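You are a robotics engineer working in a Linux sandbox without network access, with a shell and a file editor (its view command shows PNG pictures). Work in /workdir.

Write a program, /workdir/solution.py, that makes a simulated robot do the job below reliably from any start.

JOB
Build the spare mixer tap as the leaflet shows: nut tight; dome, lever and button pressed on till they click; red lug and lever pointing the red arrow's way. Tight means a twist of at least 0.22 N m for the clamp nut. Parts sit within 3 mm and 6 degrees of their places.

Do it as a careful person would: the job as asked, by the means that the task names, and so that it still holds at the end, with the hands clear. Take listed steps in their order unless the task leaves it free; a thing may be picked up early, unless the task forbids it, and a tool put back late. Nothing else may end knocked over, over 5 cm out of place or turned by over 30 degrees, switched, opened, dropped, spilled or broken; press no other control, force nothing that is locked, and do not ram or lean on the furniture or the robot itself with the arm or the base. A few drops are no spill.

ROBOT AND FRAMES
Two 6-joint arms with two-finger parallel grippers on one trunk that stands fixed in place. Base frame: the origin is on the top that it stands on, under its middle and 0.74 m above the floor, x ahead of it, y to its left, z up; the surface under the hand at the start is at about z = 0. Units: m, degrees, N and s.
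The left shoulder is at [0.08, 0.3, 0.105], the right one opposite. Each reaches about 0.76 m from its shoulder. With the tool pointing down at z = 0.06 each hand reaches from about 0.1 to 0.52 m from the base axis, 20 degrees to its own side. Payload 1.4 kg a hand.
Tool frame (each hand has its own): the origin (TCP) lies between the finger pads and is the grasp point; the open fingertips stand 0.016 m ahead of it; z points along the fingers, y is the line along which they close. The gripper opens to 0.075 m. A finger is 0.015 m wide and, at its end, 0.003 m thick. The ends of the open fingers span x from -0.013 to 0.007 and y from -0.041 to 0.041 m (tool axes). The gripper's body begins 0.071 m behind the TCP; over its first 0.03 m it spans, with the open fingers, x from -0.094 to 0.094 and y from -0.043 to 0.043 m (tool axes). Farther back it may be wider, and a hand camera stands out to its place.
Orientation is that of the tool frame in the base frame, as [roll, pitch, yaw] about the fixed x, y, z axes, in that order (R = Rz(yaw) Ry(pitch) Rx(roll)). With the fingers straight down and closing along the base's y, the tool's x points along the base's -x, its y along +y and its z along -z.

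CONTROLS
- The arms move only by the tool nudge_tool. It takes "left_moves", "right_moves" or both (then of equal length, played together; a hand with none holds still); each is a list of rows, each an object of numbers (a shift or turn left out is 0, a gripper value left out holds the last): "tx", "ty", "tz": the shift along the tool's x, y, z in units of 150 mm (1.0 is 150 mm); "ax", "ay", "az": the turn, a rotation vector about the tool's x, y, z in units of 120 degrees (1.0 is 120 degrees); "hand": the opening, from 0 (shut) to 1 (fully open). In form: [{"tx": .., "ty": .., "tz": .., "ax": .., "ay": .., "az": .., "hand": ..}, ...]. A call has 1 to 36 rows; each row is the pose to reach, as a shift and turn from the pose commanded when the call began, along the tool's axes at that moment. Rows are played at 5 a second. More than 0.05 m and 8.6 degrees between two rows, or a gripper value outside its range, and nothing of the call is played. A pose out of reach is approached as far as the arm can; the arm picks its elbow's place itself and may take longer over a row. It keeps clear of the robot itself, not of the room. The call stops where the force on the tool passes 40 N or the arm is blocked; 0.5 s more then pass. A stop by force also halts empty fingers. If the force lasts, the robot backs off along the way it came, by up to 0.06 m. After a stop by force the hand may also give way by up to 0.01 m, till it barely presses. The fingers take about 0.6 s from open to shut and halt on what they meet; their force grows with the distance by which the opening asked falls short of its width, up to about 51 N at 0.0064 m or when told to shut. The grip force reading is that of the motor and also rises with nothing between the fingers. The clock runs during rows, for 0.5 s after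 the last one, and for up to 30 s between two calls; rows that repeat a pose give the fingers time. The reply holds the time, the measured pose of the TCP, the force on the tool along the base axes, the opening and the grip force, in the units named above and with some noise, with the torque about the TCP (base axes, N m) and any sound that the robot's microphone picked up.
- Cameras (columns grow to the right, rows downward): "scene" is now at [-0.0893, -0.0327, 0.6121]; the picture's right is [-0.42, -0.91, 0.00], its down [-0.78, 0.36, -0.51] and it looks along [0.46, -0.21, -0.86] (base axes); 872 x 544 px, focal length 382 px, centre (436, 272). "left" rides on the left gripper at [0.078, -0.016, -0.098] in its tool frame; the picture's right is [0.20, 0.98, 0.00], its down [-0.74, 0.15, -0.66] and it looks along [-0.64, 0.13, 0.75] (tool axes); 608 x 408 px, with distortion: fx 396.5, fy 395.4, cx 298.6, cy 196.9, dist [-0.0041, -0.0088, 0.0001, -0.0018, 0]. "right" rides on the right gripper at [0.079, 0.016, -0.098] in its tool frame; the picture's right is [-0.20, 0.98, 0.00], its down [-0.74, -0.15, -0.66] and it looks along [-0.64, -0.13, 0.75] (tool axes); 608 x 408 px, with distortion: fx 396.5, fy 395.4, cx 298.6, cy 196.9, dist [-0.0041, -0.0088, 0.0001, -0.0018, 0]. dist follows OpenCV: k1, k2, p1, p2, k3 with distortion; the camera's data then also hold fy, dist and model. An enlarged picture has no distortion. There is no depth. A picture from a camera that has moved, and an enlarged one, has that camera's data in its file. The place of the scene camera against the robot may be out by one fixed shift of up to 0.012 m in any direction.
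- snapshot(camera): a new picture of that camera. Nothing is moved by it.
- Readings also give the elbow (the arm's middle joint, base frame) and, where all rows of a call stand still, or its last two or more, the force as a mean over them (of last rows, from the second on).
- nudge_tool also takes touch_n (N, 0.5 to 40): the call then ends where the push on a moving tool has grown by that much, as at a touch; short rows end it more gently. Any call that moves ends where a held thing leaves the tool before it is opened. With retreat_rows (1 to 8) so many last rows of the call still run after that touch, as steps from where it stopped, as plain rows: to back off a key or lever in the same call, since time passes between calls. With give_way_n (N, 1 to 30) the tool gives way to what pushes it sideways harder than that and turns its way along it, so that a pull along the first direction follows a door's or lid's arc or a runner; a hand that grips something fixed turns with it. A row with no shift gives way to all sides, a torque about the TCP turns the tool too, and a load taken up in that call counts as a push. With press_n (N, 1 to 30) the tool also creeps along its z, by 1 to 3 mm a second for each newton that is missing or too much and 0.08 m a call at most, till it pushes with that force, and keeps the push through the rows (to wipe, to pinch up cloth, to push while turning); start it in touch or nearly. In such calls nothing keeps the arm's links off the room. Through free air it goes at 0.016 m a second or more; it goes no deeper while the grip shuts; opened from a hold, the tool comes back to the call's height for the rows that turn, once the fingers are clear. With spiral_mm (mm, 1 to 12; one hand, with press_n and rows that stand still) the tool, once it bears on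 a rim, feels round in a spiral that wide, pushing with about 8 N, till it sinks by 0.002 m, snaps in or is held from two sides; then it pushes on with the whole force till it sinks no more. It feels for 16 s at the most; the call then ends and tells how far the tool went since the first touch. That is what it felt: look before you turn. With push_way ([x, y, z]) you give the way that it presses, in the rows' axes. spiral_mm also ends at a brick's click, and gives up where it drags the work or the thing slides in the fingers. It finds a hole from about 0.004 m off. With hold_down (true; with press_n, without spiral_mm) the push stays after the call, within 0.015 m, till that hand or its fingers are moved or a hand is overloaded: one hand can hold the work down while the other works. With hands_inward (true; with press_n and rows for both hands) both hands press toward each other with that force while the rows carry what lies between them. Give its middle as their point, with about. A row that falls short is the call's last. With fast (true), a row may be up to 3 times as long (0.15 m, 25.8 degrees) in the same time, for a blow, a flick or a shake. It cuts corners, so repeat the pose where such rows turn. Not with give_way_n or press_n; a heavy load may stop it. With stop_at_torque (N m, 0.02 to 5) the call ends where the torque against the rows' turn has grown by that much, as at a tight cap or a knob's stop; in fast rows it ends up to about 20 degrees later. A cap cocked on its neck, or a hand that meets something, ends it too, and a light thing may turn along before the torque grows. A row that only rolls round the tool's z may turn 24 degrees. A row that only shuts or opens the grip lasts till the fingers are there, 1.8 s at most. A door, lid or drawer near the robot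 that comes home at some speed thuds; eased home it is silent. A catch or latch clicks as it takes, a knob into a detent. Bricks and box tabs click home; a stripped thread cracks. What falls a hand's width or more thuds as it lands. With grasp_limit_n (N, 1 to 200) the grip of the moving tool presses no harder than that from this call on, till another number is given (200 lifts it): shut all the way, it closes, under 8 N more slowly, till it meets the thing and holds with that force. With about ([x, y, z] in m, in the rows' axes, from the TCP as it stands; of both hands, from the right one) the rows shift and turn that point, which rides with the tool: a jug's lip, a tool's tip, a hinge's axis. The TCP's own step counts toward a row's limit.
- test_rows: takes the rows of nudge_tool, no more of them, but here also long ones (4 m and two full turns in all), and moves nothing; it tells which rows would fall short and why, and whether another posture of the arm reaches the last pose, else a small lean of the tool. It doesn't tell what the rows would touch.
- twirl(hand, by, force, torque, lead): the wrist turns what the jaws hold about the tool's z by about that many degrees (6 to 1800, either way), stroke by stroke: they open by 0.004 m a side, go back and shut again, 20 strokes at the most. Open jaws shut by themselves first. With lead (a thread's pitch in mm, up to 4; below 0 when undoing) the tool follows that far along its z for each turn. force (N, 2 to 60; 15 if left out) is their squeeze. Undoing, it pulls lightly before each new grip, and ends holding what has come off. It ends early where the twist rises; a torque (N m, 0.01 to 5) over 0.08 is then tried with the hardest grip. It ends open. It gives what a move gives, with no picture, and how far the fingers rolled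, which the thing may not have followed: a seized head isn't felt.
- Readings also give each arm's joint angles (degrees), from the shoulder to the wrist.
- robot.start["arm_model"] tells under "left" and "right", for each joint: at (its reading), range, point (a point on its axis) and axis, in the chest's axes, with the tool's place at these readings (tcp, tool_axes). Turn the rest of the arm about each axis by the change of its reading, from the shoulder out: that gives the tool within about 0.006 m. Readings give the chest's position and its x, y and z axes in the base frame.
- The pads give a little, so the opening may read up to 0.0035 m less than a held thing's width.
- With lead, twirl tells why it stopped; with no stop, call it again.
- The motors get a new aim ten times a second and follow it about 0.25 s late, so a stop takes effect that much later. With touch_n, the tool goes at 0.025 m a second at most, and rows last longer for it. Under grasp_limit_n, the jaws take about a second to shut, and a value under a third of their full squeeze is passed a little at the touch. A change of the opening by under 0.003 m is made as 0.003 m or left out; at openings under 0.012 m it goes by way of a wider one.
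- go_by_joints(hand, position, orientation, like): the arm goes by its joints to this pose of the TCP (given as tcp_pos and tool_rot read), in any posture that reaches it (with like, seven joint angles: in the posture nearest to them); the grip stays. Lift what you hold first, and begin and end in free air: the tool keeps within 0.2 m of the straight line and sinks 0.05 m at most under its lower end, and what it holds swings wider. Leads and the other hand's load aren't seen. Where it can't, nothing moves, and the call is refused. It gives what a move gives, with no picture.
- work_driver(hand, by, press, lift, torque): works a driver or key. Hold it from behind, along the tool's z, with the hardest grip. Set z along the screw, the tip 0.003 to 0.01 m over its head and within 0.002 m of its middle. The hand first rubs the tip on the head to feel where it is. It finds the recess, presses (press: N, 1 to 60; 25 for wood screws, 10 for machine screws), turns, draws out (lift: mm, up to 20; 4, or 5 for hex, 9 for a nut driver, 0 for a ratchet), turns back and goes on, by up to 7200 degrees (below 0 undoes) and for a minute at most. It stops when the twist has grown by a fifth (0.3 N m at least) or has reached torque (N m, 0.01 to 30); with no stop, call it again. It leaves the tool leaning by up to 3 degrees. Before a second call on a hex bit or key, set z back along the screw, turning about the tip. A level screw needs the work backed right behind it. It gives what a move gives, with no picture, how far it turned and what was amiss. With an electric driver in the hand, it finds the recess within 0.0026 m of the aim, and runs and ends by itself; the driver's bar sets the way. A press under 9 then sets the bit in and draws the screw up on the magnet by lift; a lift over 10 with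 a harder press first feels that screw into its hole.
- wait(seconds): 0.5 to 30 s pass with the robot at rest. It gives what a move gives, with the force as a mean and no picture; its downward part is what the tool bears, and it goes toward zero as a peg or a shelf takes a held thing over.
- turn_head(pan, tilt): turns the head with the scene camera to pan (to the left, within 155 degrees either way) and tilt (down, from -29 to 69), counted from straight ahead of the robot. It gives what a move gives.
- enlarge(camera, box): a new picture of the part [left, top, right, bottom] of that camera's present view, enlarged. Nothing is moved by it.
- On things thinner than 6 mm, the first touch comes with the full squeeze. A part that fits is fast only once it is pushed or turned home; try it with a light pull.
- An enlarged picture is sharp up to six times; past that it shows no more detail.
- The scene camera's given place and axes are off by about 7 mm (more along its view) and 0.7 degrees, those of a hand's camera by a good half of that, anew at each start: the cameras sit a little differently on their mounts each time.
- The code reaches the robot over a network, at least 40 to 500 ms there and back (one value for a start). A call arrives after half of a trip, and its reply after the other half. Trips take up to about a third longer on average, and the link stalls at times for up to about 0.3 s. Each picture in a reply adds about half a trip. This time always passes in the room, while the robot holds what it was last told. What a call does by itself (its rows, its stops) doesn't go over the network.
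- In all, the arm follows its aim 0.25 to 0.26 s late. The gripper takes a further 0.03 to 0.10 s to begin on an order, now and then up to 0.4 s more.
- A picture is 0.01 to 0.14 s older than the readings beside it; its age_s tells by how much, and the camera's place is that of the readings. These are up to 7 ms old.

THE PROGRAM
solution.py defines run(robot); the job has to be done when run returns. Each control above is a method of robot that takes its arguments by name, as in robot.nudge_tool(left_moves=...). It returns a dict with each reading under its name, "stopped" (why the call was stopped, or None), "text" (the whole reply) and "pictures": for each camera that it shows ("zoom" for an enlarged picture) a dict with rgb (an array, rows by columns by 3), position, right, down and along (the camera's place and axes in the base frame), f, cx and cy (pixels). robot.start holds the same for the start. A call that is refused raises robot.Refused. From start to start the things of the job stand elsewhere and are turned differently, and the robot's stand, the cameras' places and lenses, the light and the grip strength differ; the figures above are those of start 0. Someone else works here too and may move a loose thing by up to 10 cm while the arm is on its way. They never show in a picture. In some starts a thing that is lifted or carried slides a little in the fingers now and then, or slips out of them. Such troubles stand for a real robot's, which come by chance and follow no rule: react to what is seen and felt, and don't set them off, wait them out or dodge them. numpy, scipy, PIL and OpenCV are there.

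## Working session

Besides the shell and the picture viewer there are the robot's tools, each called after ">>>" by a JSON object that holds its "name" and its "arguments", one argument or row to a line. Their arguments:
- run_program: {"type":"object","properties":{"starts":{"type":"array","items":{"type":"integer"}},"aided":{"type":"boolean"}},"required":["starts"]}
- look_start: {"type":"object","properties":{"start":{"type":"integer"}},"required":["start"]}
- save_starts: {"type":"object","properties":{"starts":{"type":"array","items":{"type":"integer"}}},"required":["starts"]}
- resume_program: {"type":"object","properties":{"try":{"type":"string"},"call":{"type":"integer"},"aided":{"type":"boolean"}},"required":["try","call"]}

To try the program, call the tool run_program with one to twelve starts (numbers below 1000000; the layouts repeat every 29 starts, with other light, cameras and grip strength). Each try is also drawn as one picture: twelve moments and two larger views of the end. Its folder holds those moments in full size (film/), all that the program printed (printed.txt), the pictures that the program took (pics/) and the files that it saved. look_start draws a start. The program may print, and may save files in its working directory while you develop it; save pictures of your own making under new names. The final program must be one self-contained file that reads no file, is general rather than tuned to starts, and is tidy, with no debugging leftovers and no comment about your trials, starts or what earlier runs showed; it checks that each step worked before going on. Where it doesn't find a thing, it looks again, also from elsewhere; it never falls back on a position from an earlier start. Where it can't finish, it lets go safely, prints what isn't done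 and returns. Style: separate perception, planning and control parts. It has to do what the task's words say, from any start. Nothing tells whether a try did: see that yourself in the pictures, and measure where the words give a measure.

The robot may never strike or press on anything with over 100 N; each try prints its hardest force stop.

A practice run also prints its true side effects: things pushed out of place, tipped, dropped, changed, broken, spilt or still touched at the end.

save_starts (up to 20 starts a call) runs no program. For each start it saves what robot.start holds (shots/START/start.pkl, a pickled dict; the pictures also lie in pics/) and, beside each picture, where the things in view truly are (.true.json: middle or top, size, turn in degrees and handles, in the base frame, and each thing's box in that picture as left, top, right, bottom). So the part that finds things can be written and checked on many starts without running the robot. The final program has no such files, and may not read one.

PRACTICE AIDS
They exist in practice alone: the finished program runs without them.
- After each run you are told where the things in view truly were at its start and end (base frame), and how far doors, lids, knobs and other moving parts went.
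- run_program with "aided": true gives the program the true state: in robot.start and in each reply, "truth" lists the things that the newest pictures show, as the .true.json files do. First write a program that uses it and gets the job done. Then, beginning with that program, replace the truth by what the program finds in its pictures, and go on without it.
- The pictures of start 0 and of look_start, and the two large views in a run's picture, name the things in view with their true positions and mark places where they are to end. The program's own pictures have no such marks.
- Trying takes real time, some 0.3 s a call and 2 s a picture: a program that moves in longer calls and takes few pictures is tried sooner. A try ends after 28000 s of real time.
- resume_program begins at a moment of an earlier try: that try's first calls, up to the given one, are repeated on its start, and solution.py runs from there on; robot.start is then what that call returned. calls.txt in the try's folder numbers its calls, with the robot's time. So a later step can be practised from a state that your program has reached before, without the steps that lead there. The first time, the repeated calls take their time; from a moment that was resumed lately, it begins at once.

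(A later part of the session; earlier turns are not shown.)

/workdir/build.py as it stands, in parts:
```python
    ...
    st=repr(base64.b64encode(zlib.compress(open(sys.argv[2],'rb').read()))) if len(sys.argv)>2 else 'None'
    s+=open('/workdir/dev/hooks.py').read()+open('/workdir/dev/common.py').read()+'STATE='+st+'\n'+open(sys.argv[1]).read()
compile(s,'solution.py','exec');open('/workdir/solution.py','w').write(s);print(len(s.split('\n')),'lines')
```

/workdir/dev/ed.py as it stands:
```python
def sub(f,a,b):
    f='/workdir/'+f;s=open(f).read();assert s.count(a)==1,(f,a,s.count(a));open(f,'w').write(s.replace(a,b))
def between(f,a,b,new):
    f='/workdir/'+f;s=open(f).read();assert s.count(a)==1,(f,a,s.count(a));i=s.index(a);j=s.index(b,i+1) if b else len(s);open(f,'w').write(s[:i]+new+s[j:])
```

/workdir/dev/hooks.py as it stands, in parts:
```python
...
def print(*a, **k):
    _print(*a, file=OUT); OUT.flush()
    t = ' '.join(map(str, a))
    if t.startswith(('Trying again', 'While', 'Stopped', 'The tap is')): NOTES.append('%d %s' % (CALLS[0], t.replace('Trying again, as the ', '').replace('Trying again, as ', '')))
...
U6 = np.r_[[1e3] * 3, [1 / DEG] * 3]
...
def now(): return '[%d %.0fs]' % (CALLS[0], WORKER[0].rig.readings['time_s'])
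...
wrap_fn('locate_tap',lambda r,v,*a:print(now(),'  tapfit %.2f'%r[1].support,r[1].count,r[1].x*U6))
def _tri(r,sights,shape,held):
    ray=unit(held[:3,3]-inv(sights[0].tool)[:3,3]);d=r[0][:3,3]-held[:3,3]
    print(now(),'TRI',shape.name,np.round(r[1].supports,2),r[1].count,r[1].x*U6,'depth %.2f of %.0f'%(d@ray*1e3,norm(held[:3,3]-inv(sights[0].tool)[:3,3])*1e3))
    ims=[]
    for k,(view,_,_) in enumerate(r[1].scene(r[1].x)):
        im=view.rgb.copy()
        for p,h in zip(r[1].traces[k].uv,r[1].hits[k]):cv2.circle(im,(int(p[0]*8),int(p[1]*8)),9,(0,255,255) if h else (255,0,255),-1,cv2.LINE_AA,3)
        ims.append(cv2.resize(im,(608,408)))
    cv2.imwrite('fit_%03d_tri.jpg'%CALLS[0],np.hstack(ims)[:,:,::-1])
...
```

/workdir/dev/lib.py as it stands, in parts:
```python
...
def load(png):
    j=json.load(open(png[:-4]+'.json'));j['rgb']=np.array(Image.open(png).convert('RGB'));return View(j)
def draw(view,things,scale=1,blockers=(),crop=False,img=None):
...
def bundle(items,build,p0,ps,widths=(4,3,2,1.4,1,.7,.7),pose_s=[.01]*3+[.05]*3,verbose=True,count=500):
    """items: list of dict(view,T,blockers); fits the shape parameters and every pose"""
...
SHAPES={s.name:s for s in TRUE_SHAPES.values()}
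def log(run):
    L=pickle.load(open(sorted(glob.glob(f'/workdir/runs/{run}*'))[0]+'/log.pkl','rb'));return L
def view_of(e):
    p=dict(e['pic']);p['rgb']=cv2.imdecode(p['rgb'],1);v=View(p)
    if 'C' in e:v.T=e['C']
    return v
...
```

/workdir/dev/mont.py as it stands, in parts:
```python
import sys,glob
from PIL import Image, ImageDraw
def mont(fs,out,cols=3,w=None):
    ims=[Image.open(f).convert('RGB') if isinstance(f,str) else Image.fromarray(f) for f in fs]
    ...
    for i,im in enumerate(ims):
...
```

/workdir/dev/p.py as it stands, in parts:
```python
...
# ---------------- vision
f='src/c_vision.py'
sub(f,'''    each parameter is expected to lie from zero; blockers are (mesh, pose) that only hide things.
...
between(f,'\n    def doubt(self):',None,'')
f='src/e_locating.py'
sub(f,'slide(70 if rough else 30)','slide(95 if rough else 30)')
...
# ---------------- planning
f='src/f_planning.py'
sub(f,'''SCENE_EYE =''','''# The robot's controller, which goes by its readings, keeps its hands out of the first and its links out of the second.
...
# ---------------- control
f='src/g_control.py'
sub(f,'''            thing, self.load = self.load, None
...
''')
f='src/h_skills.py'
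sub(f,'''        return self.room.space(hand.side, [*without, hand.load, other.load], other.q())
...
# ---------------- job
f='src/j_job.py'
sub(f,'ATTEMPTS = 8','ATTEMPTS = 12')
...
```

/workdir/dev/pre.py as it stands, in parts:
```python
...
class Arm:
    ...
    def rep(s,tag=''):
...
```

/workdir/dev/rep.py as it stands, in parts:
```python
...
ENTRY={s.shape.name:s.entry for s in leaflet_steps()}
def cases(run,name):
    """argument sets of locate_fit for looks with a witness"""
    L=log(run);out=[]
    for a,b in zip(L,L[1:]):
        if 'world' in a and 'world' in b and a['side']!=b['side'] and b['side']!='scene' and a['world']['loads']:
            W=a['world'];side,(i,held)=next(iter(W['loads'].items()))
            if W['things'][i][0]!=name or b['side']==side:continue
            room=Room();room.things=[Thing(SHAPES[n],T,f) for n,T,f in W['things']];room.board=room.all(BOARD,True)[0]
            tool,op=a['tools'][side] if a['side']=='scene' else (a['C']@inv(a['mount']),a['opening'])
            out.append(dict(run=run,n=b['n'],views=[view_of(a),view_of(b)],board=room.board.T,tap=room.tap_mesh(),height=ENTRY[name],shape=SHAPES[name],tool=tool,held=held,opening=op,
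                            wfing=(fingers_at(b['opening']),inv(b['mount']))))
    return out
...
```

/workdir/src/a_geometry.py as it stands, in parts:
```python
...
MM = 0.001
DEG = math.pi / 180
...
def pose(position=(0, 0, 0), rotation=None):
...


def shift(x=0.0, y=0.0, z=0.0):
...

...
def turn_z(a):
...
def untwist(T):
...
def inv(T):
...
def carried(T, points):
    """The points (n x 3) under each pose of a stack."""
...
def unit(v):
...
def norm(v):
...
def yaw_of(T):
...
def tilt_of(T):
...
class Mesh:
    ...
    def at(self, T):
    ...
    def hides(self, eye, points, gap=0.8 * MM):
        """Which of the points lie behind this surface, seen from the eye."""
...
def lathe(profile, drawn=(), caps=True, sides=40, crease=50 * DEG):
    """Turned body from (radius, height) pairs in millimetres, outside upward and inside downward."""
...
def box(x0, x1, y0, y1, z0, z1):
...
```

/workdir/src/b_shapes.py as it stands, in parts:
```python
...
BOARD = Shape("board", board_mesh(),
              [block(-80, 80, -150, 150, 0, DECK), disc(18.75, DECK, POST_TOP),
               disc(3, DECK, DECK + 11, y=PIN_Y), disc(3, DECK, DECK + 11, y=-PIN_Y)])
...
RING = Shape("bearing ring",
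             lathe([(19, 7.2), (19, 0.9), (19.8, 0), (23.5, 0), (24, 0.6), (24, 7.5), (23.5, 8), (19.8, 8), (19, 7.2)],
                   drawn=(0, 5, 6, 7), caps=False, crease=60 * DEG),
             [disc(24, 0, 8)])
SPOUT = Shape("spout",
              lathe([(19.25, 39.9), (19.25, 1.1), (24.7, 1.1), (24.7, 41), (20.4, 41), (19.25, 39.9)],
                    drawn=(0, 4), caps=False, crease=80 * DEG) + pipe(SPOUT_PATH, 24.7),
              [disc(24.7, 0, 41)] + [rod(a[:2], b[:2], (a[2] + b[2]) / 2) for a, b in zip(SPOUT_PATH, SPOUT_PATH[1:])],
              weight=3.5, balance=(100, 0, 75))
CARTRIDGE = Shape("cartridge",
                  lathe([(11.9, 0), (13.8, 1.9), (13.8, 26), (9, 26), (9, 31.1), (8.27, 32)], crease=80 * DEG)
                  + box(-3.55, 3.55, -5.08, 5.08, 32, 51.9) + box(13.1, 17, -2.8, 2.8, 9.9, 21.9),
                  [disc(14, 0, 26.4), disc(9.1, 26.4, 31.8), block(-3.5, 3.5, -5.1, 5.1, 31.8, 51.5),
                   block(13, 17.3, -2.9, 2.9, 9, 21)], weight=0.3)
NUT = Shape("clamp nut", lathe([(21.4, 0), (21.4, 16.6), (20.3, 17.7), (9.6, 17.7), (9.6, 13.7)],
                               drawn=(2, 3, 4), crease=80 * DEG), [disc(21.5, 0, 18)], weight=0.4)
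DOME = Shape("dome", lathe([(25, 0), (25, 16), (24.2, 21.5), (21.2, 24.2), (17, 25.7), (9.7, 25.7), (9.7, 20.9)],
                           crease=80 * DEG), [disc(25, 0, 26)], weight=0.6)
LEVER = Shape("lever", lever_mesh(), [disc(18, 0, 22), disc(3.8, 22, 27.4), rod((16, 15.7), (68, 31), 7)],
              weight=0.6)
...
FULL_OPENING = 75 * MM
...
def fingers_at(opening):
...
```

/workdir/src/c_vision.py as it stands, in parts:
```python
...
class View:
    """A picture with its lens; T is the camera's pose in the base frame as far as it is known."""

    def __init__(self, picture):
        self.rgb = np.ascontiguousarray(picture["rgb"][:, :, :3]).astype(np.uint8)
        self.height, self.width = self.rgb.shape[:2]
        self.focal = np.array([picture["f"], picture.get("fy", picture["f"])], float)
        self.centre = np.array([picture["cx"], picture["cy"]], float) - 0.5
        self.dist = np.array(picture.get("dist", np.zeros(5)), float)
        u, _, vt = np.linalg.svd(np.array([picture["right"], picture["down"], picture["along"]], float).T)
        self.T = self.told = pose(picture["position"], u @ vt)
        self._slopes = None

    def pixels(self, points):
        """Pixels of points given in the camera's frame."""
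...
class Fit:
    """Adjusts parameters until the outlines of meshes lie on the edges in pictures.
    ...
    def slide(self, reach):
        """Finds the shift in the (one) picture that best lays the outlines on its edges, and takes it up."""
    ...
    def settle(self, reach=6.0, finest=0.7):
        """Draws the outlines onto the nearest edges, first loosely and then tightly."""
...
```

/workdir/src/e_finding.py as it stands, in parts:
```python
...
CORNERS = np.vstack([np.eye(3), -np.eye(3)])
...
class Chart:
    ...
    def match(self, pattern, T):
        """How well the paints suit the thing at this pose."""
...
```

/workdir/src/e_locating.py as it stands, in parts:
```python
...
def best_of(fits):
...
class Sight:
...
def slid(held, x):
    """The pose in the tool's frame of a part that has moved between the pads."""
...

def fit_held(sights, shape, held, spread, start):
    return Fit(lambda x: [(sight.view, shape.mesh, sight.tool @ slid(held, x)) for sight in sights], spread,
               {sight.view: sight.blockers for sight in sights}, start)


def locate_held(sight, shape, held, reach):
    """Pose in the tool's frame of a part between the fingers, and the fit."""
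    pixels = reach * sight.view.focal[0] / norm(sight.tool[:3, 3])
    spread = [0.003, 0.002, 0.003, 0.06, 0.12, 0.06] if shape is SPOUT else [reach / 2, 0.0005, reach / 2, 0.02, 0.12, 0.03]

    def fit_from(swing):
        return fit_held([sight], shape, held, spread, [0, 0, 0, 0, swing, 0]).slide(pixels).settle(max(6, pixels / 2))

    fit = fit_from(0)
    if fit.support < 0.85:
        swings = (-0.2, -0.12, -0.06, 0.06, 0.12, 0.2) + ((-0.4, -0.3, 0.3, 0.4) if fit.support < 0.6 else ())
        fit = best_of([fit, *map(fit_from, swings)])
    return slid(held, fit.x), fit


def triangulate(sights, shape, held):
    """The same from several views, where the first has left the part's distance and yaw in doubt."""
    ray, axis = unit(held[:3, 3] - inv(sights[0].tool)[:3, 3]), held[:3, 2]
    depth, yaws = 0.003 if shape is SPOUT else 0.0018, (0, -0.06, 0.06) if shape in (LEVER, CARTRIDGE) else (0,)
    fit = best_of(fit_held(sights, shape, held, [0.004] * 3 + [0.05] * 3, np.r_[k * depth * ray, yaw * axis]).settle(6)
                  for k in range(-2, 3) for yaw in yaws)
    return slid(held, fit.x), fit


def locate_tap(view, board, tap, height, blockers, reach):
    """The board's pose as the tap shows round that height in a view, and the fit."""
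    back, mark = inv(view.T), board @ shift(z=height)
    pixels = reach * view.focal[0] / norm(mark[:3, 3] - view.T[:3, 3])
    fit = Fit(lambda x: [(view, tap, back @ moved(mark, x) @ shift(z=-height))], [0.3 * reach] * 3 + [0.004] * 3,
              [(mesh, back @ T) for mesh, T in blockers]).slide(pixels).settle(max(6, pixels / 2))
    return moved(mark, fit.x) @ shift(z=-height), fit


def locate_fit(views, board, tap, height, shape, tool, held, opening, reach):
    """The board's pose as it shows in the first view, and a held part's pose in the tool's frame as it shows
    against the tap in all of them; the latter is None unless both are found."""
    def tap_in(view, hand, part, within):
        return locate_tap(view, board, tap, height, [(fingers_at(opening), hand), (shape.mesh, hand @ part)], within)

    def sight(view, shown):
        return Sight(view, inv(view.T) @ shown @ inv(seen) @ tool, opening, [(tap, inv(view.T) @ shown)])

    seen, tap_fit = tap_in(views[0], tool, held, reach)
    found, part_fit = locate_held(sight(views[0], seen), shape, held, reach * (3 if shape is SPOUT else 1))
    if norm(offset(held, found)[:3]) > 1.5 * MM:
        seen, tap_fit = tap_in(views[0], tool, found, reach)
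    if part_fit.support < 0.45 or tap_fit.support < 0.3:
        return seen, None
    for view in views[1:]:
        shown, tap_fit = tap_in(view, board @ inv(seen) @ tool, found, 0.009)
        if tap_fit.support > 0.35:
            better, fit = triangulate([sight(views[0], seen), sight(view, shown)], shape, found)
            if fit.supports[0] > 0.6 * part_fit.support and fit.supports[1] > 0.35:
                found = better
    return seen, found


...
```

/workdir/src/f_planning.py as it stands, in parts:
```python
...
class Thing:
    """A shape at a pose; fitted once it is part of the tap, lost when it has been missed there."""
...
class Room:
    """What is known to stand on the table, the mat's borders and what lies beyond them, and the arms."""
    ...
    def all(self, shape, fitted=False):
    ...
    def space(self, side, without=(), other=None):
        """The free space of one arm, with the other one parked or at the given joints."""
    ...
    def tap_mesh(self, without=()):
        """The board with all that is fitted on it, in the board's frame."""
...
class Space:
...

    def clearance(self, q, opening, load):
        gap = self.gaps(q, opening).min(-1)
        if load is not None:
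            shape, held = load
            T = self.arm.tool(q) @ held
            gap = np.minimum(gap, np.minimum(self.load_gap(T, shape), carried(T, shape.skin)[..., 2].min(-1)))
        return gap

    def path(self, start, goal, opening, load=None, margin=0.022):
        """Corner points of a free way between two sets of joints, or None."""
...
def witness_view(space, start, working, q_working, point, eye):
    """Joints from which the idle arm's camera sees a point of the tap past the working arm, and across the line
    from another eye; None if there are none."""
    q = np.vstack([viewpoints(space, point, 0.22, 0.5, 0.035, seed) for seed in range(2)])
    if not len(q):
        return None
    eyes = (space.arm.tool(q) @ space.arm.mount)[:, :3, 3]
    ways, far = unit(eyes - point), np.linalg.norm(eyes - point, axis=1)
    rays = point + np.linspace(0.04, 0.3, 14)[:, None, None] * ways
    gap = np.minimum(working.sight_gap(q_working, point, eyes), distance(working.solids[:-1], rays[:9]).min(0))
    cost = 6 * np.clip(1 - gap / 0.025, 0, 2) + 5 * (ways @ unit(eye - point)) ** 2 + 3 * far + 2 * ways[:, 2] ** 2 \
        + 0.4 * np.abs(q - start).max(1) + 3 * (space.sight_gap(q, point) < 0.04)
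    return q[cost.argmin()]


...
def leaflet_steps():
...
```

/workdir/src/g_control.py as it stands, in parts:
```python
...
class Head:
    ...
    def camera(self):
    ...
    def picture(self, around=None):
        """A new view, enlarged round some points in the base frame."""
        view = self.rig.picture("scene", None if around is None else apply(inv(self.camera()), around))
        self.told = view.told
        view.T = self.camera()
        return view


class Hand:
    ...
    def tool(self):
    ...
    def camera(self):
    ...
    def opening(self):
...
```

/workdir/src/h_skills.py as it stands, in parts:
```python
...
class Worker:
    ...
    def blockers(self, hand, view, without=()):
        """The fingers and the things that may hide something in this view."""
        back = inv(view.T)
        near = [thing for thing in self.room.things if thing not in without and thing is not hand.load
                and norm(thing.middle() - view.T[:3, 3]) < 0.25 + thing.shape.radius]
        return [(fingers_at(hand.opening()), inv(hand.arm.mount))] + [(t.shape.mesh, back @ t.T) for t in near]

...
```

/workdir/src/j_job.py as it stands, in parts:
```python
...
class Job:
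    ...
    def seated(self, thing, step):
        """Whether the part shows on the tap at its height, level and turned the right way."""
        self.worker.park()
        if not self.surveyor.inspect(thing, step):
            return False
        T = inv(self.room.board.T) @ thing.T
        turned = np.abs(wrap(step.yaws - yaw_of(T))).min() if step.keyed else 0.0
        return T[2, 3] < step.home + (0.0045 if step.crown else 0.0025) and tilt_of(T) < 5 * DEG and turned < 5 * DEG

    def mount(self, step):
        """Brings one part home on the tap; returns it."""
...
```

```bash
cd /workdir; python - <<'E'
import sys;sys.path.insert(0,'dev')
from ed import *
sub('src/b_shapes.py','''lathe([(11.9, 0), (13.8, 1.9), (13.8, 26), (9, 26), (9, 31.1), (8.27, 32)], crease=80 * DEG)
                  + box(-3.55, 3.55, -5.08, 5.08, 32, 51.9) + box(13.1, 17, -2.8, 2.8, 9.9, 21.9),''','''lathe([(11.9, 0), (13.8, 2.1), (13.8, 25.9), (9, 25.9), (9, 31.3), (8.4, 31.8)], crease=80 * DEG)
                  + box(-3.52, 3.52, -5, 5, 31.8, 51.6) + box(13.1, 16.95, -2.8, 2.8, 10, 21.9),''')
sub('src/c_vision.py','''    """A picture with its lens; T is the camera's pose in the base frame as far as it is known."""''','''    """A picture with its lens; T is the camera's pose in the base frame as far as it is known, and fingers are
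    the (mesh, pose in the camera's frame) of those that stand before a hand's camera."""''')
sub('src/c_vision.py','''        self._slopes = None

    def pixels''','''        self.fingers, self._slopes = [], None

    def pixels''')
sub('src/g_control.py','''        view.T = self.camera()
        return view

    def nudge''','''        view.T, view.fingers = self.camera(), [(fingers_at(self.opening()), inv(self.arm.mount))]
        return view

    def nudge''')
sub('src/h_skills.py','''return [(fingers_at(hand.opening()), inv(hand.arm.mount))] + [(t.shape.mesh, back @ t.T) for t in near]''','''return view.fingers + [(thing.shape.mesh, back @ thing.T) for thing in near]''')
between('src/e_locating.py','def fit_held(','def locate_held','')
sub('src/e_locating.py','''        return fit_held([sight], shape, held, spread, [0, 0, 0, 0, swing, 0]).slide(pixels).settle(max(6, pixels / 2))
''','''        return Fit(lambda x: [(sight.view, shape.mesh, sight.tool @ slid(held, x))], spread, sight.blockers,
                   [0, 0, 0, 0, swing, 0]).slide(pixels).settle(max(6, pixels / 2))
''')
between('src/e_locating.py','def triangulate(','def locate_tap','''def triangulate(first, second, shape, held):
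    """The same from two views, where the first has left in doubt the part's yaw and how far it is beyond the tap;
    also gives the shift of the hand (in its own frame) that makes up for the latter."""
    ray, axis = unit(held[:3, 3] - inv(first.tool)[:3, 3]), held[:3, 2]

    def fit_from(depth, yaw):
        return Fit(lambda x: [(first.view, shape.mesh, first.tool @ slid(held, x[:6])),
                              (second.view, shape.mesh, second.tool @ pose(x[6] * ray) @ slid(held, x[:6]))],
                   [0.002] * 3 + [0.05] * 3 + [0.005], {sight.view: sight.blockers for sight in (first, second)},
                   np.r_[0, 0, 0, yaw * axis, depth]).settle(6)

    fit = best_of(fit_from(k * (0.003 if shape is SPOUT else 0.0016), 0) for k in range(-3, 4))
    if shape in (LEVER, CARTRIDGE):
        fit = best_of([fit] + [fit_from(fit.x[6], yaw) for yaw in (-0.12, -0.06, 0.06, 0.12)])
    return slid(held, fit.x[:6]), fit.x[6] * ray, fit


''')
sub('src/e_locating.py','''[(mesh, back @ T) for mesh, T in blockers]).slide''','''view.fingers + [(mesh, back @ T) for mesh, T in blockers]).slide''')
sub('src/e_locating.py','''opening, [(tap, inv(view.T) @ shown)])''','''opening,
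                     view.fingers + [(tap, inv(view.T) @ shown)])''')
sub('src/e_locating.py','''            better, fit = triangulate([sight(views[0], seen), sight(view, shown)], shape, found)
            if fit.supports[0] > 0.6 * part_fit.support and fit.supports[1] > 0.35:
                found = better''','''            better, beyond, fit = triangulate(sight(views[0], seen), sight(view, shown), shape, found)
            if fit.supports[0] > 0.7 * part_fit.support and fit.supports[1] > 0.4 and fit.hits[1].sum() > 25:
                seen, found = pose(-tool[:3, :3] @ beyond) @ seen, better''')
sub('src/f_planning.py','''    cost = 6 * np.clip(1 - gap / 0.025, 0, 2) + 5''','''    sought = point + (0, 0, 0.01) + np.vstack([0.018 * CORNERS, 0.035 * np.eye(3), -0.035 * np.eye(3)])
    hidden = fingers_at(FULL_OPENING).hides(space.arm.mount[:3, 3], carried(np.linalg.inv(space.arm.tool(q)), sought).reshape(-1, 3))
    cost = 8 * hidden.reshape(len(q), -1).mean(1) + 6 * np.clip(1 - gap / 0.025, 0, 2) + 5''')
sub('src/j_job.py','''        return T[2, 3] < step.home + (0.0045 if step.crown else 0.0025) and tilt_of(T) < 5 * DEG and turned < 5 * DEG''','''        slack = 0.0045 if step.crown or step.shape is NUT else 0.0025
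        return T[2, 3] < step.home + slack and tilt_of(T) < 5 * DEG and turned < 5 * DEG''')
sub('dev/hooks.py','''def _tri(r,sights,shape,held):
    ray=unit(held[:3,3]-inv(sights[0].tool)[:3,3]);d=r[0][:3,3]-held[:3,3]
    print(now(),'TRI',shape.name,np.round(r[1].supports,2),r[1].count,r[1].x*U6,'depth %.2f of %.0f'%(d@ray*1e3,norm(held[:3,3]-inv(sights[0].tool)[:3,3])*1e3))''','''def _tri(r,a,b,shape,held):
    r=r[0],r[2]
    print(now(),'TRI',shape.name,np.round(r[1].supports,2),r[1].count,r[1].x[:6]*U6,'depth %.2f'%(r[1].x[6]*1e3))
    if not hasattr(r[1],'traces'): return''')
sub('dev/rep.py',"views=[view_of(a),view_of(b)]","views=[hv(a),hv(b)]")
sub('dev/rep.py',"def cases(","""def hv(e):
    v=view_of(e)
    if e['side']!='scene':v.fingers=[(fingers_at(e['opening']),inv(e['mount']))]
    return v
def cases(""")
E
sed -n '/^def witness_view/,/^def next_search/p' src/f_planning.py; grep -n "CORNERS =" src/*.py
cd dev; cat > lv4.py <<'E'
from rep import *
import lib
name=sys.argv[1];got=[]
_t=lib.triangulate
def tri(a,b,sh,h):
    r=_t(a,b,sh,h);got.append(r);return r
lib.triangulate=tri
for st in (33,35,37,39,40,41,45,48,51):
    for c in cases('020_start%d'%st,name)[:int(sys.argv[2])]:
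        n=len(got);t=time.process_time();seen,found=lib.locate_fit(c['views'],c['board'],c['tap'],c['height'],c['shape'],c['tool'],c['held'],c['opening'],.003)
        if len(got)==n:print(st,c['n'],'none');continue
        held,_,fit=got[-1]
        print(st,c['n'],np.round(fit.supports,2),fit.hits[1].sum(),(fit.x[:6]*U6).round(1),'depth %.1f'%(fit.x[6]*1e3),'on tap',(untwist(inv(seen)@c['tool']@found)*U6).round(1),'%.1fs'%(time.process_time()-t))
E
python lv4.py lever 3;  python lv4.py button 2
```

```text
def witness_view(space, start, working, q_working, point, eye):
    """Joints from which the idle arm's camera sees a point of the tap past the working arm, and across the line
    from another eye; None if there are none."""
    q = np.vstack([viewpoints(space, point, 0.22, 0.5, 0.035, seed) for seed in range(2)])
    if not len(q):
        return None
    eyes = (space.arm.tool(q) @ space.arm.mount)[:, :3, 3]
    ways, far = unit(eyes - point), np.linalg.norm(eyes - point, axis=1)
    rays = point + np.linspace(0.04, 0.3, 14)[:, None, None] * ways
    gap = np.minimum(working.sight_gap(q_working, point, eyes), distance(working.solids[:-1], rays[:9]).min(0))
    sought = point + (0, 0, 0.01) + np.vstack([0.018 * CORNERS, 0.035 * np.eye(3), -0.035 * np.eye(3)])
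    hidden = fingers_at(FULL_OPENING).hides(space.arm.mount[:3, 3], carried(np.linalg.inv(space.arm.tool(q)), sought).reshape(-1, 3))
    cost = 8 * hidden.reshape(len(q), -1).mean(1) + 6 * np.clip(1 - gap / 0.025, 0, 2) + 5 * (ways @ unit(eye - point)) ** 2 + 3 * far + 2 * ways[:, 2] ** 2 \
        + 0.4 * np.abs(q - start).max(1) + 3 * (space.sight_gap(q, point) < 0.04)
    return q[cost.argmin()]


def next_search_view(space, cells, weights, seed):
src/e_finding.py:11:CORNERS = np.vstack([np.eye(3), -np.eye(3)])
33 368 [0.77 0.67] 174 [-0.   0.  -0.   0.  -0.1 -0. ] depth -3.1 on tap [  3.6  -0.3 164.9  -0.2  -0.1   0.5] 1.5s
33 373 [0.77 0.72] 186 [-0.1  0.   0.1 -0.1  0.   0.1] depth -1.2 on tap [  1.   -0.8 163.3  -0.6  -0.1  -0.4] 1.5s
35 383 [0.76 0.78] 197 [ 0.  -0.  -0.2  0.4 -0.5  0.3] depth -3.2 on tap [ -3.7  -2.6 166.7  -0.4  -0.2  -0.3] 1.6s
35 388 [0.73 0.84] 211 [-0.2 -0.1  0.1  0.6 -0.5  0.2] depth -3.1 on tap [  1.2  -0.4 163.2  -1.7  -0.4   0.3] 1.6s
35 392 [0.77 0.8 ] 199 [-0.1 -0.1 -0.   0.7 -0.6  0.3] depth -3.2 on tap [ -1.6  -1.  162.7  -2.8   0.   -0.2] 1.6s
37 435 [0.54 0.89] 246 [-0.  -0.  -0.4 -1.6 -0.5  1.6] depth -2.7 on tap [  4.1  -0.2 166.3  -2.2  -0.5  -0.5] 1.6s
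37 440 [0.66 0.65] 179 [-0.   0.   0.1 -0.4 -0.1  0.3] depth -2.0 on tap [  1.    0.4 164.8  -0.2  -0.   -0.1] 1.5s
37 443 [0.47 0.81] 221 [-0.4 -0.1  0.  -2.1 -0.8  2.1] depth -2.3 on tap [ -2.3   0.8 160.    0.6   0.8  -0. ] 1.6s
39 626 [0.88 0.71] 174 [ 0.2  0.1 -0.2 -0.5 -0.1 -0. ] depth 0.3 on tap [  0.3   1.5 163.    1.   -0.2  -6.5] 1.1s
39 629 [0.85 0.65] 151 [ 0.1  0.1 -0.1 -0.1  0.1  0.4] depth -2.2 on tap [ -1.7   1.5 164.4   1.3   1.2  -3.8] 1.6s
39 632 [0.85 0.62] 146 [ 0.2  0.1 -0.1 -0.3  0.   0.1] depth -1.9 on tap [ -1.7   2.7 163.6   2.2   1.5  -2.8] 1.5s
40 516 [0.75 0.73] 130 [-0.  -0.  -0.1  0.2 -0.4  0.2] depth -4.5 on tap [ -6.9  -2.8 167.4  -0.3   1.2   0.8] 1.6s
40 520 [0.77 0.76] 138 [-0.  -0.  -0.2  0.4 -0.5  0.3] depth -4.2 on tap [ -5.5  -3.2 166.6  -0.3   0.6  -0. ] 1.7s
40 553 [0.75 0.69] 133 [-0.  -0.  -0.2  0.3 -0.6  0.3] depth -4.2 on tap [ -7.   -1.8 168.1   0.4   0.8   0.3] 1.8s
41 418 [0.82 0.75] 109 [-0. -0.  0. -0. -0.  0.] depth -1.8 on tap [  2.4   0.3 164.9   0.   -0.1   0.3] 1.6s
45 429 [0.85 0.84] 125 [ 0.1 -0.  -0.1 -0.1  0.1 -0.1] depth -2.7 on tap [  3.2   1.9 165.5   0.4  -0.4   1.4] 1.5s
45 434 [0.87 0.8 ] 133 [-0.  -0.   0.1  0.2 -0.1  0.2] depth -2.4 on tap [ -0.8  -0.6 161.4   1.1  -0.3   0.2] 1.2s
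48 442 [0.85 0.97] 149 [ 0.1 -0.1 -0.1  1.2 -0.1  1.2] depth -1.4 on tap [  1.5   2.  162.9  -0.1  -0.1  -1.4] 1.0s
51 396 [0.81 0.77] 146 [ 0.2  0.1 -0.2 -0.1  0.1  0. ] depth -2.5 on tap [  1.9  -0.8 165.3   0.4  -0.1  -0. ] 1.7s
51 401 [0.84 0.72] 138 [ 0.1  0.  -0.2 -0.1  0.1  0. ] depth -2.7 on tap [  0.8  -0.6 165.5   0.1   0.4   0.3] 1.8s
51 406 [0.79 0.74] 139 [ 0.3  0.1 -0.3 -0.1  0.2 -0.1] depth -2.6 on tap [  1.3   1.1 163.3   0.2   0.3  -0.1] 1.8s
33 400 [0.76 0.82] 56 [ 0.  -0.   0.1 -0.4  0.8 -0.2] depth -0.3 on tap [  -0.    -0.5  174.8    0.9   -0.9 -159.7] 1.1s
35 476 [0.75 0.64] 23 [-0.4 -0.1  0.6  0.2 -0.2  0.2] depth -0.4 on tap [  0.4   0.5 174.   -0.6   1.9  50. ] 1.1s
35 480 [0.73 0.74] 14 [ 0.3  0.2 -0.3  0.2  0.3 -0. ] depth -0.3 on tap [ -0.2   0.3 175.9   0.2  -0.2  49.9] 1.1s
37 474 [0.83 0.73] 58 [-0.   0.   0.1 -0.3 -0.  -0.3] depth -1.7 on tap [   1.1   -1.9  176.5    0.     0.1 -159.4] 1.1s
37 479 [0.8  0.75] 61 [-0.2  0.1  0.4 -0.1 -0.1  0.1] depth -1.2 on tap [  -0.5    0.3  175.3   -0.4    0.9 -159.8] 1.1s
39 717 [0.7  0.81] 52 [-0.1  0.1  0.2 -0.6  0.3  0.2] depth -1.3 on tap [   1.1   -1.1  176.5   -0.    -0.4 -110.1] 1.1s
39 722 [0.81 0.92] 57 [-0.2  0.1  0.3 -0.3  0.4  0.1] depth -1.4 on tap [  -0.1   -0.9  175.6   -0.2    0.  -109.9] 1.1s
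41 447 [0.81 0.93] 66 [-0.2 -0.1  1.5  0.1  3.8 -0. ] depth -0.5 on tap [ -0.    1.2 175.9  -0.1  -0.8 179.8] 1.0s
41 450 [0.82 0.88] 65 [-0.3 -0.2  1.7  0.   3.6 -0.1] depth -0.3 on tap [  -0.2    0.3  175.5    0.4   -0.5 -180. ] 1.0s
48 478 [0.68 0.48] 21 [-0.4 -0.1  0.9  0.2  1.  -0.1] depth 0.9 on tap [  0.9  -1.4 174.4  -0.1  -0.5 -30.3] 1.1s
48 482 [0.68 0.82] 27 [-0.7 -0.1  1.5  0.3  1.9  0. ] depth -1.1 on tap [  0.3  -0.2 174.1   1.8  -1.5 -29.9] 1.1s
51 435 [0.74 0.93] 107 [ 0.1 -0.  -0.2 -0.1  0.2 -0.2] depth -1.0 on tap [ -1.2  -1.4 175.4   0.3   0.8 130.3] 1.2s
51 439 [0.72 0.9 ] 104 [ 0.  -0.  -0.   0.1  0.2  0. ] depth -0.6 on tap [ -0.4  -0.  175.1  -0.   -0.2 130. ] 1.2s
```

```bash
cd /workdir/dev; cat > do1.py <<'E'
from rep import *
import lib
items=[];taps={}
for st in (33,35,37,39,40,41,45,48,51):
    L=log('020_start%d'%st);c=cases('020_start%d'%st,'lever')[0];W=[e for e in L if e['n']==c['n']][0]['world']
    room=Room();room.things=[Thing(SHAPES[n],T,f) for n,T,f in W['things']];room.board=room.all(BOARD,True)[0]
    dome=room.all(DOME,True)[0];print(st,(untwist(inv(room.board.T)@dome.T)*U6).round(1),[(t.shape.name[:4],round(t.T[2,3]*1e3,1)) for t in room.things if t.fitted])
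    taps[st]=room.tap_mesh([dome,room.all(NUT,True)[0]])
    got=[];_l=lib.locate_tap
    def lt(view,board,tap,h,bl,reach):
        r=_l(view,board,tap,h,bl,reach);got.append((view,r[0],r[1]));return r
    lib.locate_tap=lt;lib.locate_fit(c['views'],c['board'],c['tap'],c['height'],c['shape'],c['tool'],c['held'],c['opening'],.003);lib.locate_tap=_l
    for v,T,f in got[-2:]:items.append(dict(view=v,T=inv(v.T)@T@shift(z=.13),blockers=f.blockers,op=st,s=[.003]*3+[.005]*3))
    print([round(f.support,2) for _,_,f in got])
def dome(p):
    r0,h0,r1,z1,r2,z2,r3,z3,r4,z4,r5,z5,z6,zb=p
    return lathe([(r0,0),(r1,h0),(r1,z1),(r2,z2),(r3,z3),(r4,z4),(r5,z5),(r5,z6)],crease=80*DEG).at(shift(z=zb*MM))
def build(st): return lambda p:(taps[st]+dome(p).at(shift(z=.1145))).at(shift(z=-.13))
p0=[24.5,.6,25,16,24.2,21.5,21.2,24.2,17,25.7,9.7,25.7,20.9,0]
ps=[.3,.3,.5,0,.5,0,0,.5,0,.5,.3,.5,.5,.7]
p=bundle(items,build,p0,ps,widths=(4,3,3,2,1.4,1,1,.7,.7))
ims=[draw(it['view'],[(build(it['op'])(p),it['T'])],1,it['blockers']) for it in items[:6]]
mont(ims,'/tmp/m.png',3,600)
E
time python do1.py
```

```text
33 [   0.2    0.7  115.3   -1.2    0.2 -150.3] [('boar', np.float64(0.0)), ('deck', np.float64(45.6)), ('gask', np.float64(41.9)), ('spou', np.float64(65.5)), ('clam', np.float64(118.1)), ('cart', np.float64(104.3)), ('dome', np.float64(115.3)), ('bear', np.float64(104.9)), ('bear', np.float64(55.8))]
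[0.9, 0.52]
35 [ -0.6   0.1 115.7  -1.   -0.4  80.1] [('boar', np.float64(0.0)), ('deck', np.float64(45.8)), ('gask', np.float64(41.3)), ('spou', np.float64(63.7)), ('clam', np.float64(117.9)), ('cart', np.float64(105.3)), ('dome', np.float64(115.7)), ('bear', np.float64(55.3)), ('bear', np.float64(105.9))]
[0.73, 0.74, 0.56]
37 [   1.     0.   116.4   -1.     0.7 -120.2] [('boar', np.float64(0.0)), ('deck', np.float64(45.6)), ('spou', np.float64(65.3)), ('clam', np.float64(118.1)), ('dome', np.float64(116.4)), ('bear', np.float64(55.5)), ('bear', np.float64(105.1)), ('gask', np.float64(41.0)), ('cart', np.float64(105.9))]
[0.93, 0.91, 0.59]
39 [ -0.3   0.5 114.9  -0.2   0.3 -50.1] [('boar', np.float64(0.0)), ('gask', np.float64(42.2)), ('spou', np.float64(64.0)), ('clam', np.float64(117.8)), ('cart', np.float64(105.3)), ('dome', np.float64(114.9)), ('bear', np.float64(55.9)), ('bear', np.float64(104.4)), ('deck', np.float64(45.5))]
[0.6, 0.56, 0.64]
40 [ -1.3   0.  117.2  -0.2  -0.4  69.9] [('boar', np.float64(0.0)), ('deck', np.float64(45.9)), ('gask', np.float64(41.3)), ('spou', np.float64(64.7)), ('clam', np.float64(119.1)), ('dome', np.float64(117.2)), ('bear', np.float64(55.4)), ('bear', np.float64(107.4)), ('cart', np.float64(105.8))]
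[0.73, 0.74, 0.62]
41 [   1.2    0.   116.8   -1.3    0.  -170. ] [('boar', np.float64(0.0)), ('spou', np.float64(64.9)), ('clam', np.float64(118.1)), ('cart', np.float64(105.1)), ('dome', np.float64(116.8)), ('bear', np.float64(56.3)), ('bear', np.float64(104.4)), ('gask', np.float64(41.5)), ('deck', np.float64(45.5))]
[0.93, 0.45]
45 [  0.2   0.3 114.9   0.1   0.1 -90. ] [('boar', np.float64(-0.0)), ('deck', np.float64(44.6)), ('gask', np.float64(40.4)), ('spou', np.float64(64.4)), ('clam', np.float64(118.3)), ('dome', np.float64(114.9)), ('bear', np.float64(55.9)), ('bear', np.float64(105.0)), ('cart', np.float64(105.1))]
[0.62, 0.48]
48 [   0.8   -0.2  116.2   -0.8    1.  -119.3] [('boar', np.float64(0.0)), ('spou', np.float64(65.2)), ('clam', np.float64(118.2)), ('cart', np.float64(105.4)), ('dome', np.float64(116.2)), ('bear', np.float64(55.9)), ('bear', np.float64(104.8)), ('gask', np.float64(41.0)), ('deck', np.float64(45.2))]
[0.72, 0.52]
51 [   0.2   -0.8  115.5   -0.8    0.4 -160. ] [('boar', np.float64(0.0)), ('deck', np.float64(45.9)), ('clam', np.float64(118.3)), ('cart', np.float64(105.1)), ('dome', np.float64(115.5)), ('bear', np.float64(105.2)), ('bear', np.float64(55.8)), ('gask', np.float64(40.7)), ('spou', np.float64(64.7))]
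[0.82, 0.68]
p [24.72  0.51 25.16 16.   24.5  21.5  21.2  24.57 17.   25.73  9.83 25.89 21.15 -0.89] 
 sd [0.14 0.18 0.04 0.   0.06 0.   0.   0.09 0.   0.13 0.04 0.08 0.26 0.08] 
 support [0.92 0.55 0.79 0.74 0.95 0.69 0.67 0.62 0.74 0.67 0.91 0.64 0.73 0.49 0.82 0.68 0.88 0.85]
real	0m11.476s
user	0m20.798s
sys	0m0.379s
```

View /tmp/m.png

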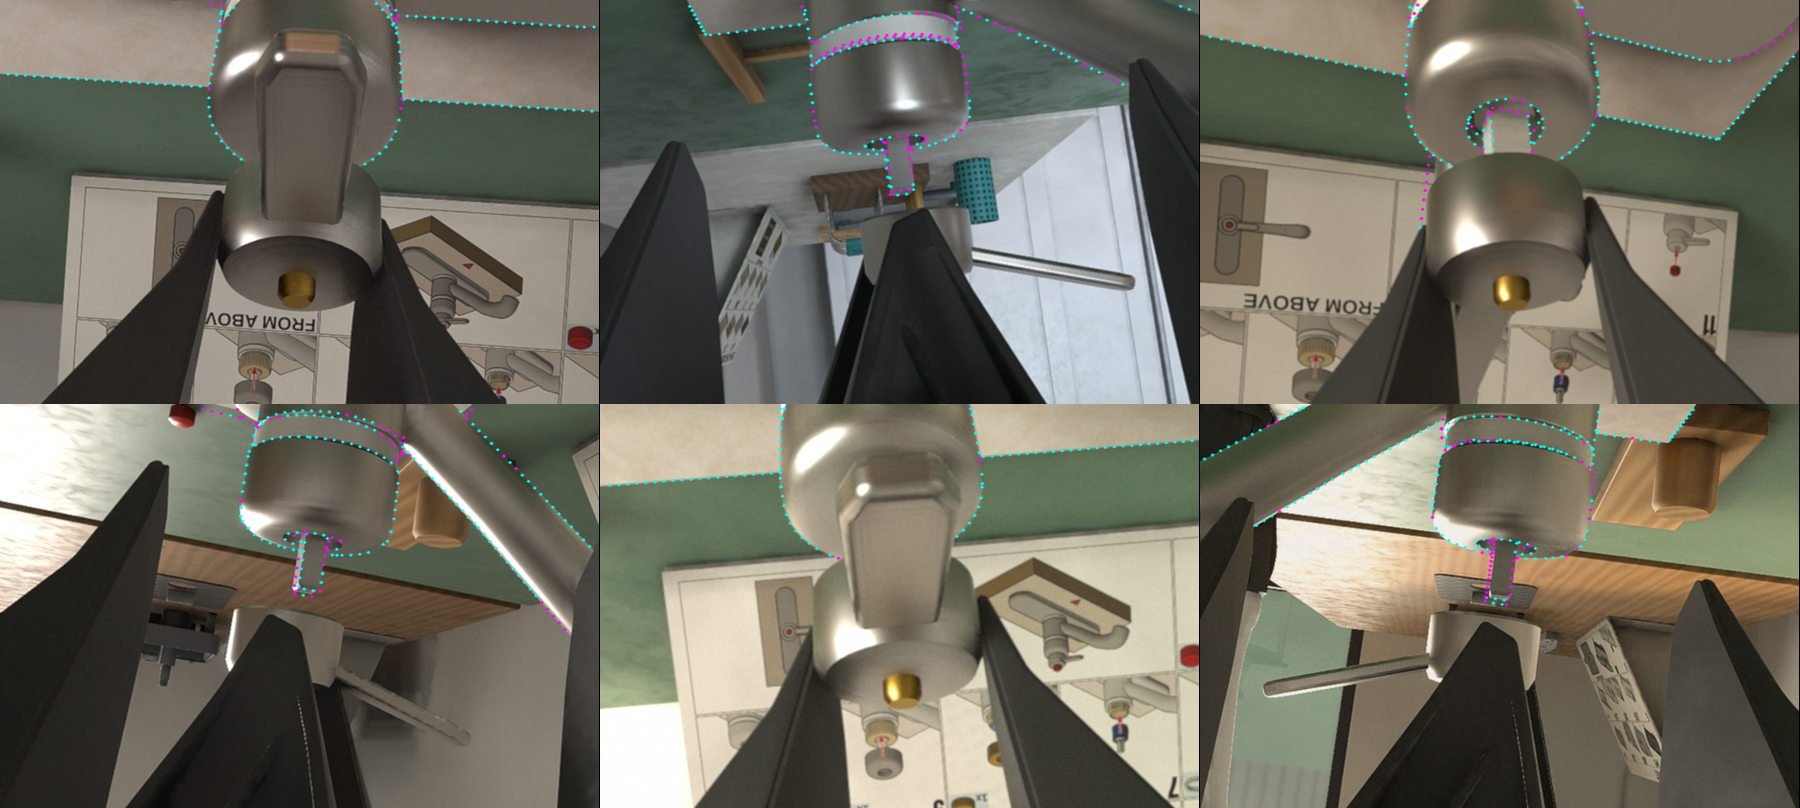

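```bash
cd /workdir/dev; grep -h "truth dome\|truth steel\|truth swivel\|truth tap c" ../runs/020_start{33,35,37,41,45}/out.txt | cut -c1-100 | sort | uniq | head -24; python - <<'E'
s=open('rep.py').read()
s=s.replace("def cases(","""HOME={s.shape:s.home for s in leaflet_steps()};HOME[NUT]=.117
def snap(room):
    for t in room.things:
        if t.fitted and t.shape is not BOARD:
            T=inv(room.board.T)@t.T;z=.056 if t.shape is RING and T[2,3]<.08 else HOME[t.shape]
            t.T=room.board.T@shift(z=z)@turn_z(yaw_of(T) if t.shape is SPOUT else 0)
def cases(""").replace("            tool,op=","            snap(room);tool,op=")
open('rep.py','w').write(s)
s=open('do1.py').read()
s=s.replace(";print(st,(untwist(inv(room.board.T)@dome.T)*U6).round(1),[(t.shape.name[:4],round(t.T[2,3]*1e3,1)) for t in room.things if t.fitted])",";snap(room)")
s=s.replace("    print([round(f.support,2) for _,_,f in got])","    print([round(f.support,2) for _,_,f in got],end=' ')")
open('do1.py','w').write(s)
E
python do1.py; python lv4.py lever 1;  python lv4.py button 1; python lv4.py cartridge 1
```

```text
   truth dome cover [0.25, -0.042, 0.127] -67.0 0 [0.115, 0.14]
   truth dome cover [0.254, 0.195, 0.127] -127.0 0 [0.115, 0.14]
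   truth dome cover [0.269, 0.002, 0.127] 11.0 0 [0.115, 0.14]
   truth dome cover [0.31, 0.16, 0.127] 30.0 0 [0.115, 0.14]
   truth dome cover [0.321, -0.16, 0.127] -83.0 0 [0.115, 0.14]
   truth steel lever [0.226, -0.04, 0.159] -94.0 0 [0.142, 0.176]
   truth steel lever [0.24, 0.215, 0.159] -145.0 0 [0.142, 0.176]
   truth steel lever [0.244, 0.002, 0.159] -90.0 0 [0.142, 0.176]
   truth steel lever [0.285, 0.16, 0.159] -90.0 0 [0.142, 0.176]
   truth steel lever [0.346, -0.161, 0.159] 88.0 0 [0.142, 0.176]
   truth swivel spout [0.164, -0.034, 0.125] -95.0 2 [0.059, 0.191]
   truth swivel spout [0.164, -0.039, 0.125] -92.0 2 [0.059, 0.191]
   truth swivel spout [0.164, -0.04, 0.125] -91.0 2 [0.059, 0.191]
   truth swivel spout [0.169, -0.072, 0.125] -69.0 2 [0.058, 0.191]
   truth swivel spout [0.182, 0.0, 0.125] -89.0 2 [0.059, 0.191]
   truth swivel spout [0.182, 0.004, 0.125] -92.0 2 [0.059, 0.191]
   truth swivel spout [0.182, 0.006, 0.125] -93.0 2 [0.059, 0.191]
   truth swivel spout [0.183, 0.007, 0.125] -93.0 2 [0.059, 0.191]
   truth swivel spout [0.2, 0.262, 0.125] -141.0 2 [0.059, 0.191]
   truth swivel spout [0.203, 0.265, 0.125] -144.0 2 [0.059, 0.191]
   truth swivel spout [0.205, 0.266, 0.125] -145.0 2 [0.059, 0.191]
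   truth swivel spout [0.207, 0.268, 0.125] -147.0 2 [0.059, 0.191]
   truth swivel spout [0.224, 0.16, 0.125] -90.0 2 [0.059, 0.191]
   truth swivel spout [0.235, 0.117, 0.125] -60.0 2 [0.058, 0.191]
[0.93, 0.59] [0.74, 0.75, 0.56] [0.9, 0.91, 0.63] [0.64, 0.69, 0.6] [0.73, 0.74, 0.67] [0.83, 0.68] [0.69, 0.51] [0.82, 0.61] [0.82, 0.69] p [25.02  0.74 25.41 16.   24.96 21.5  21.2  25.17 17.   26.35  9.96 26.39 21.53 -1.26] 
 sd [0.14 0.17 0.03 0.   0.06 0.   0.   0.09 0.   0.12 0.04 0.08 0.23 0.07] 
 support [0.88 0.63 0.82 0.6  0.91 0.67 0.78 0.58 0.76 0.86 0.84 0.71 0.64 0.62 0.81 0.73 0.9  0.69]
33 368 [0.76 0.82] 216 [-0.1  0.  -0.   0.1 -0.1 -0.1] depth -2.3 on tap [  2.9  -0.9 163.9  -0.2   0.    0.6] 1.5s
35 383 [0.78 0.76] 195 [ 0.1  0.  -0.2  0.5 -0.1  0.1] depth -2.4 on tap [ -3.2  -2.9 165.7  -0.6   0.   -0. ] 1.7s
37 435 [0.71 0.84] 233 [ 0.1  0.  -0.3 -0.2  0.2  0. ] depth -2.3 on tap [  3.5   0.1 164.6  -0.1  -0.6   0.3] 1.7s
39 626 [0.87 0.61] 151 [ 0.1  0.1 -0.1 -0.2  0.   0.2] depth 0.2 on tap [  0.1   0.6 162.4   1.   -0.2  -6.9] 1.2s
40 516 [0.75 0.67] 122 [ 0.2  0.  -0.2  0.2  0.1 -0. ] depth -2.4 on tap [ -5.8  -2.9 165.2  -0.4   1.3   1.1] 1.7s
41 418 [0.81 0.75] 108 [ 0.1  0.  -0.1 -0.1  0.1  0. ] depth -1.1 on tap [  2.2  -0.  164.1   0.1  -0.    0.4] 1.6s
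45 429 [0.84 0.88] 130 [-0.  -0.  -0.   0.2 -0.1  0.1] depth -2.3 on tap [  2.8   1.7 165.1   0.3  -0.1   1.2] 1.6s
48 442 [0.87 0.96] 147 [-0.1 -0.  -0.   0.4 -0.2  0.6] depth -2.1 on tap [  1.    2.3 161.5  -0.7  -0.1  -0.5] 1.0s
51 396 [0.82 0.89] 178 [-0.1 -0.   0.  -0.1 -0.1  0.1] depth -1.0 on tap [  1.1  -0.3 164.3   0.3   0.2  -0. ] 1.6s
33 400 [0.82 0.67] 44 [-0.  -0.   0.  -0.1 -0.1 -0.1] depth 0.1 on tap [  -0.3   -0.4  174.4    0.     0.3 -159.9] 1.0s
35 476 [0.75 0.92] 23 [-0.4 -0.1  0.6  0.6  0.   0.1] depth -1.2 on tap [  0.1   0.4 173.3  -0.6   1.7  50.1] 1.0s
37 474 [0.83 0.75] 60 [-0.1  0.   0.1 -0.2 -0.1 -0.2] depth -1.9 on tap [   1.5   -1.9  175.7   -0.4    0.4 -159.8] 1.1s
39 717 [0.71 0.84] 51 [-0.   0.   0.2 -0.7  0.6  0.2] depth -1.5 on tap [   1.2   -0.7  175.7   -0.2   -0.7 -109.8] 1.0s
41 447 [0.78 0.84] 63 [ 0.6  0.2 -0.5  0.5  1.2 -0.2] depth 2.2 on tap [  0.3   0.3 175.9   3.2   2.5 179.8] 0.9s
48 478 [0.69 0.49] 21 [-0.4 -0.1  0.9  0.4  1.  -0. ] depth 1.0 on tap [  1.3  -1.5 174.4  -0.1  -0.4 -30.3] 1.0s
51 435 [0.74 0.91] 106 [ 0.2 -0.1 -0.3 -0.1  0.3  0. ] depth -0.6 on tap [ -0.7  -1.4 175.2   0.5   1.  130.1] 1.1s
33 230 [0.68 0.6 ] 146 [ 0.2 -0.  -0.5 -0.1 -1.   0.1] depth 0.4 on tap [  3.8   0.9 135.4   0.5  -4.    0.5] 1.2s
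35 231 [0.72 0.68] 149 [ 0.7  0.1 -1.   0.3 -1.1  0.9] depth 0.8 on tap [ -3.1   0.8 132.7   0.5   3.9  -1.9] 1.4s
37 282 [0.8  0.56] 156 [ 0.2  0.1 -0.4  0.1 -0.4 -0.3] depth 1.0 on tap [  0.8   2.4 132.1   2.4  -0.3  -0.6] 1.6s
39 481 [0.83 0.7 ] 132 [ 0.1  0.  -0.1 -0.2 -0.1 -0.4] depth 1.0 on tap [ -1.1   3.3 131.3   5.9  -0.4   0.3] 1.5s
40 226 [0.8  0.33] 87 [ 0.1 -0.2 -0.2  0.3 -0.2  1.1] depth -1.7 on tap [ -0.8   4.  133.8   4.8   1.4  -0.3] 1.6s
41 293 [0.85 0.64] 171 [ 0.4  0.2 -0.6  0.1 -0.6 -0.6] depth 1.1 on tap [  0.6   2.5 135.4   1.1  -0.2   0.4] 1.5s
45 260 [0.69 0.55] 113 [ 0.3 -0.  -0.5 -0.1 -0.5 -0. ] depth 0.1 on tap [  4.   -0.3 135.1   0.7  -4.3   0.5] 1.5s
48 268 [0.81 0.62] 170 [ 0.1  0.1 -0.3  0.1 -0.4 -0.1] depth 1.1 on tap [  0.6   1.8 133.7   0.4   0.4   0.2] 1.4s
51 244 [0.79 0.54] 88 [ 0.1  0.  -0.1  0.  -0.2 -0. ] depth -0.8 on tap [  3.2   0.  134.   -0.7  -4.5   0. ] 1.5s
```

```bash
cd /workdir/dev; cat > bias.py <<'E'
from lib import *
import re,collections
D=collections.defaultdict(list)
for run in sys.argv[1:]:
  for d in sorted(glob.glob(f'/workdir/runs/{run}_*')):
    if not os.path.exists(d+'/log.pkl'):continue
    L=pickle.load(open(d+'/log.pkl','rb'));n=0
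    for line in open(d+'/out.txt'):
        m=re.match(r'\s*\[(\d+) ',line)
        if m:n=int(m[1])
        m=re.match(r'\s*BIAS (.*) felt \[(.*)\]',line)
        if m:
            x=np.array(m[2].split(),float)
            e=[e for e in L if e['n']<n and 'world' in e and e['side'] in e['world']['loads']]
            if not e:continue
            e=e[-1];p=(e['C']@inv(e['mount'])@e['world']['loads'][e['side']][1])[:3,3];w=unit((p-e['C'][:3,3])[:2])
            D[m[1]].append((x[:2]@w,np.cross(np.r_[w,0],x[:3])[2],x[2]))
for k,v in D.items():
    v=np.array(v);print(k,len(v),'along, across, z: median',np.median(v,0).round(1),'sd',v.std(0).round(1))
E
python bias.py 020 018
```

```text
gasket 14 along, across, z: median [-0.5 -0.2  1.2] sd [0.5 0.4 1.2]
deck plate 14 along, across, z: median [-0.3 -0.1  0.4] sd [0.7 0.7 0.6]
bearing ring 26 along, across, z: median [-1.4  0.1  1.1] sd [0.7 0.6 0.8]
spout 12 along, across, z: median [ 0.4 -0.9 -1.6] sd [2.1 2.1 1.4]
cartridge 12 along, across, z: median [0.4 0.1 0.4] sd [0.7 0.5 1.1]
clamp nut 16 along, across, z: median [-0.7 -0.1  1.4] sd [0.8 0.7 0.5]
dome 12 along, across, z: median [-0.7 -0.1  1.4] sd [0.7 0.5 0.4]
lever 10 along, across, z: median [0.4 0.3 1.5] sd [1.5 1.  0.8]
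button 10 along, across, z: median [-0.3  0.3  1. ] sd [0.6 0.3 0.6]
```

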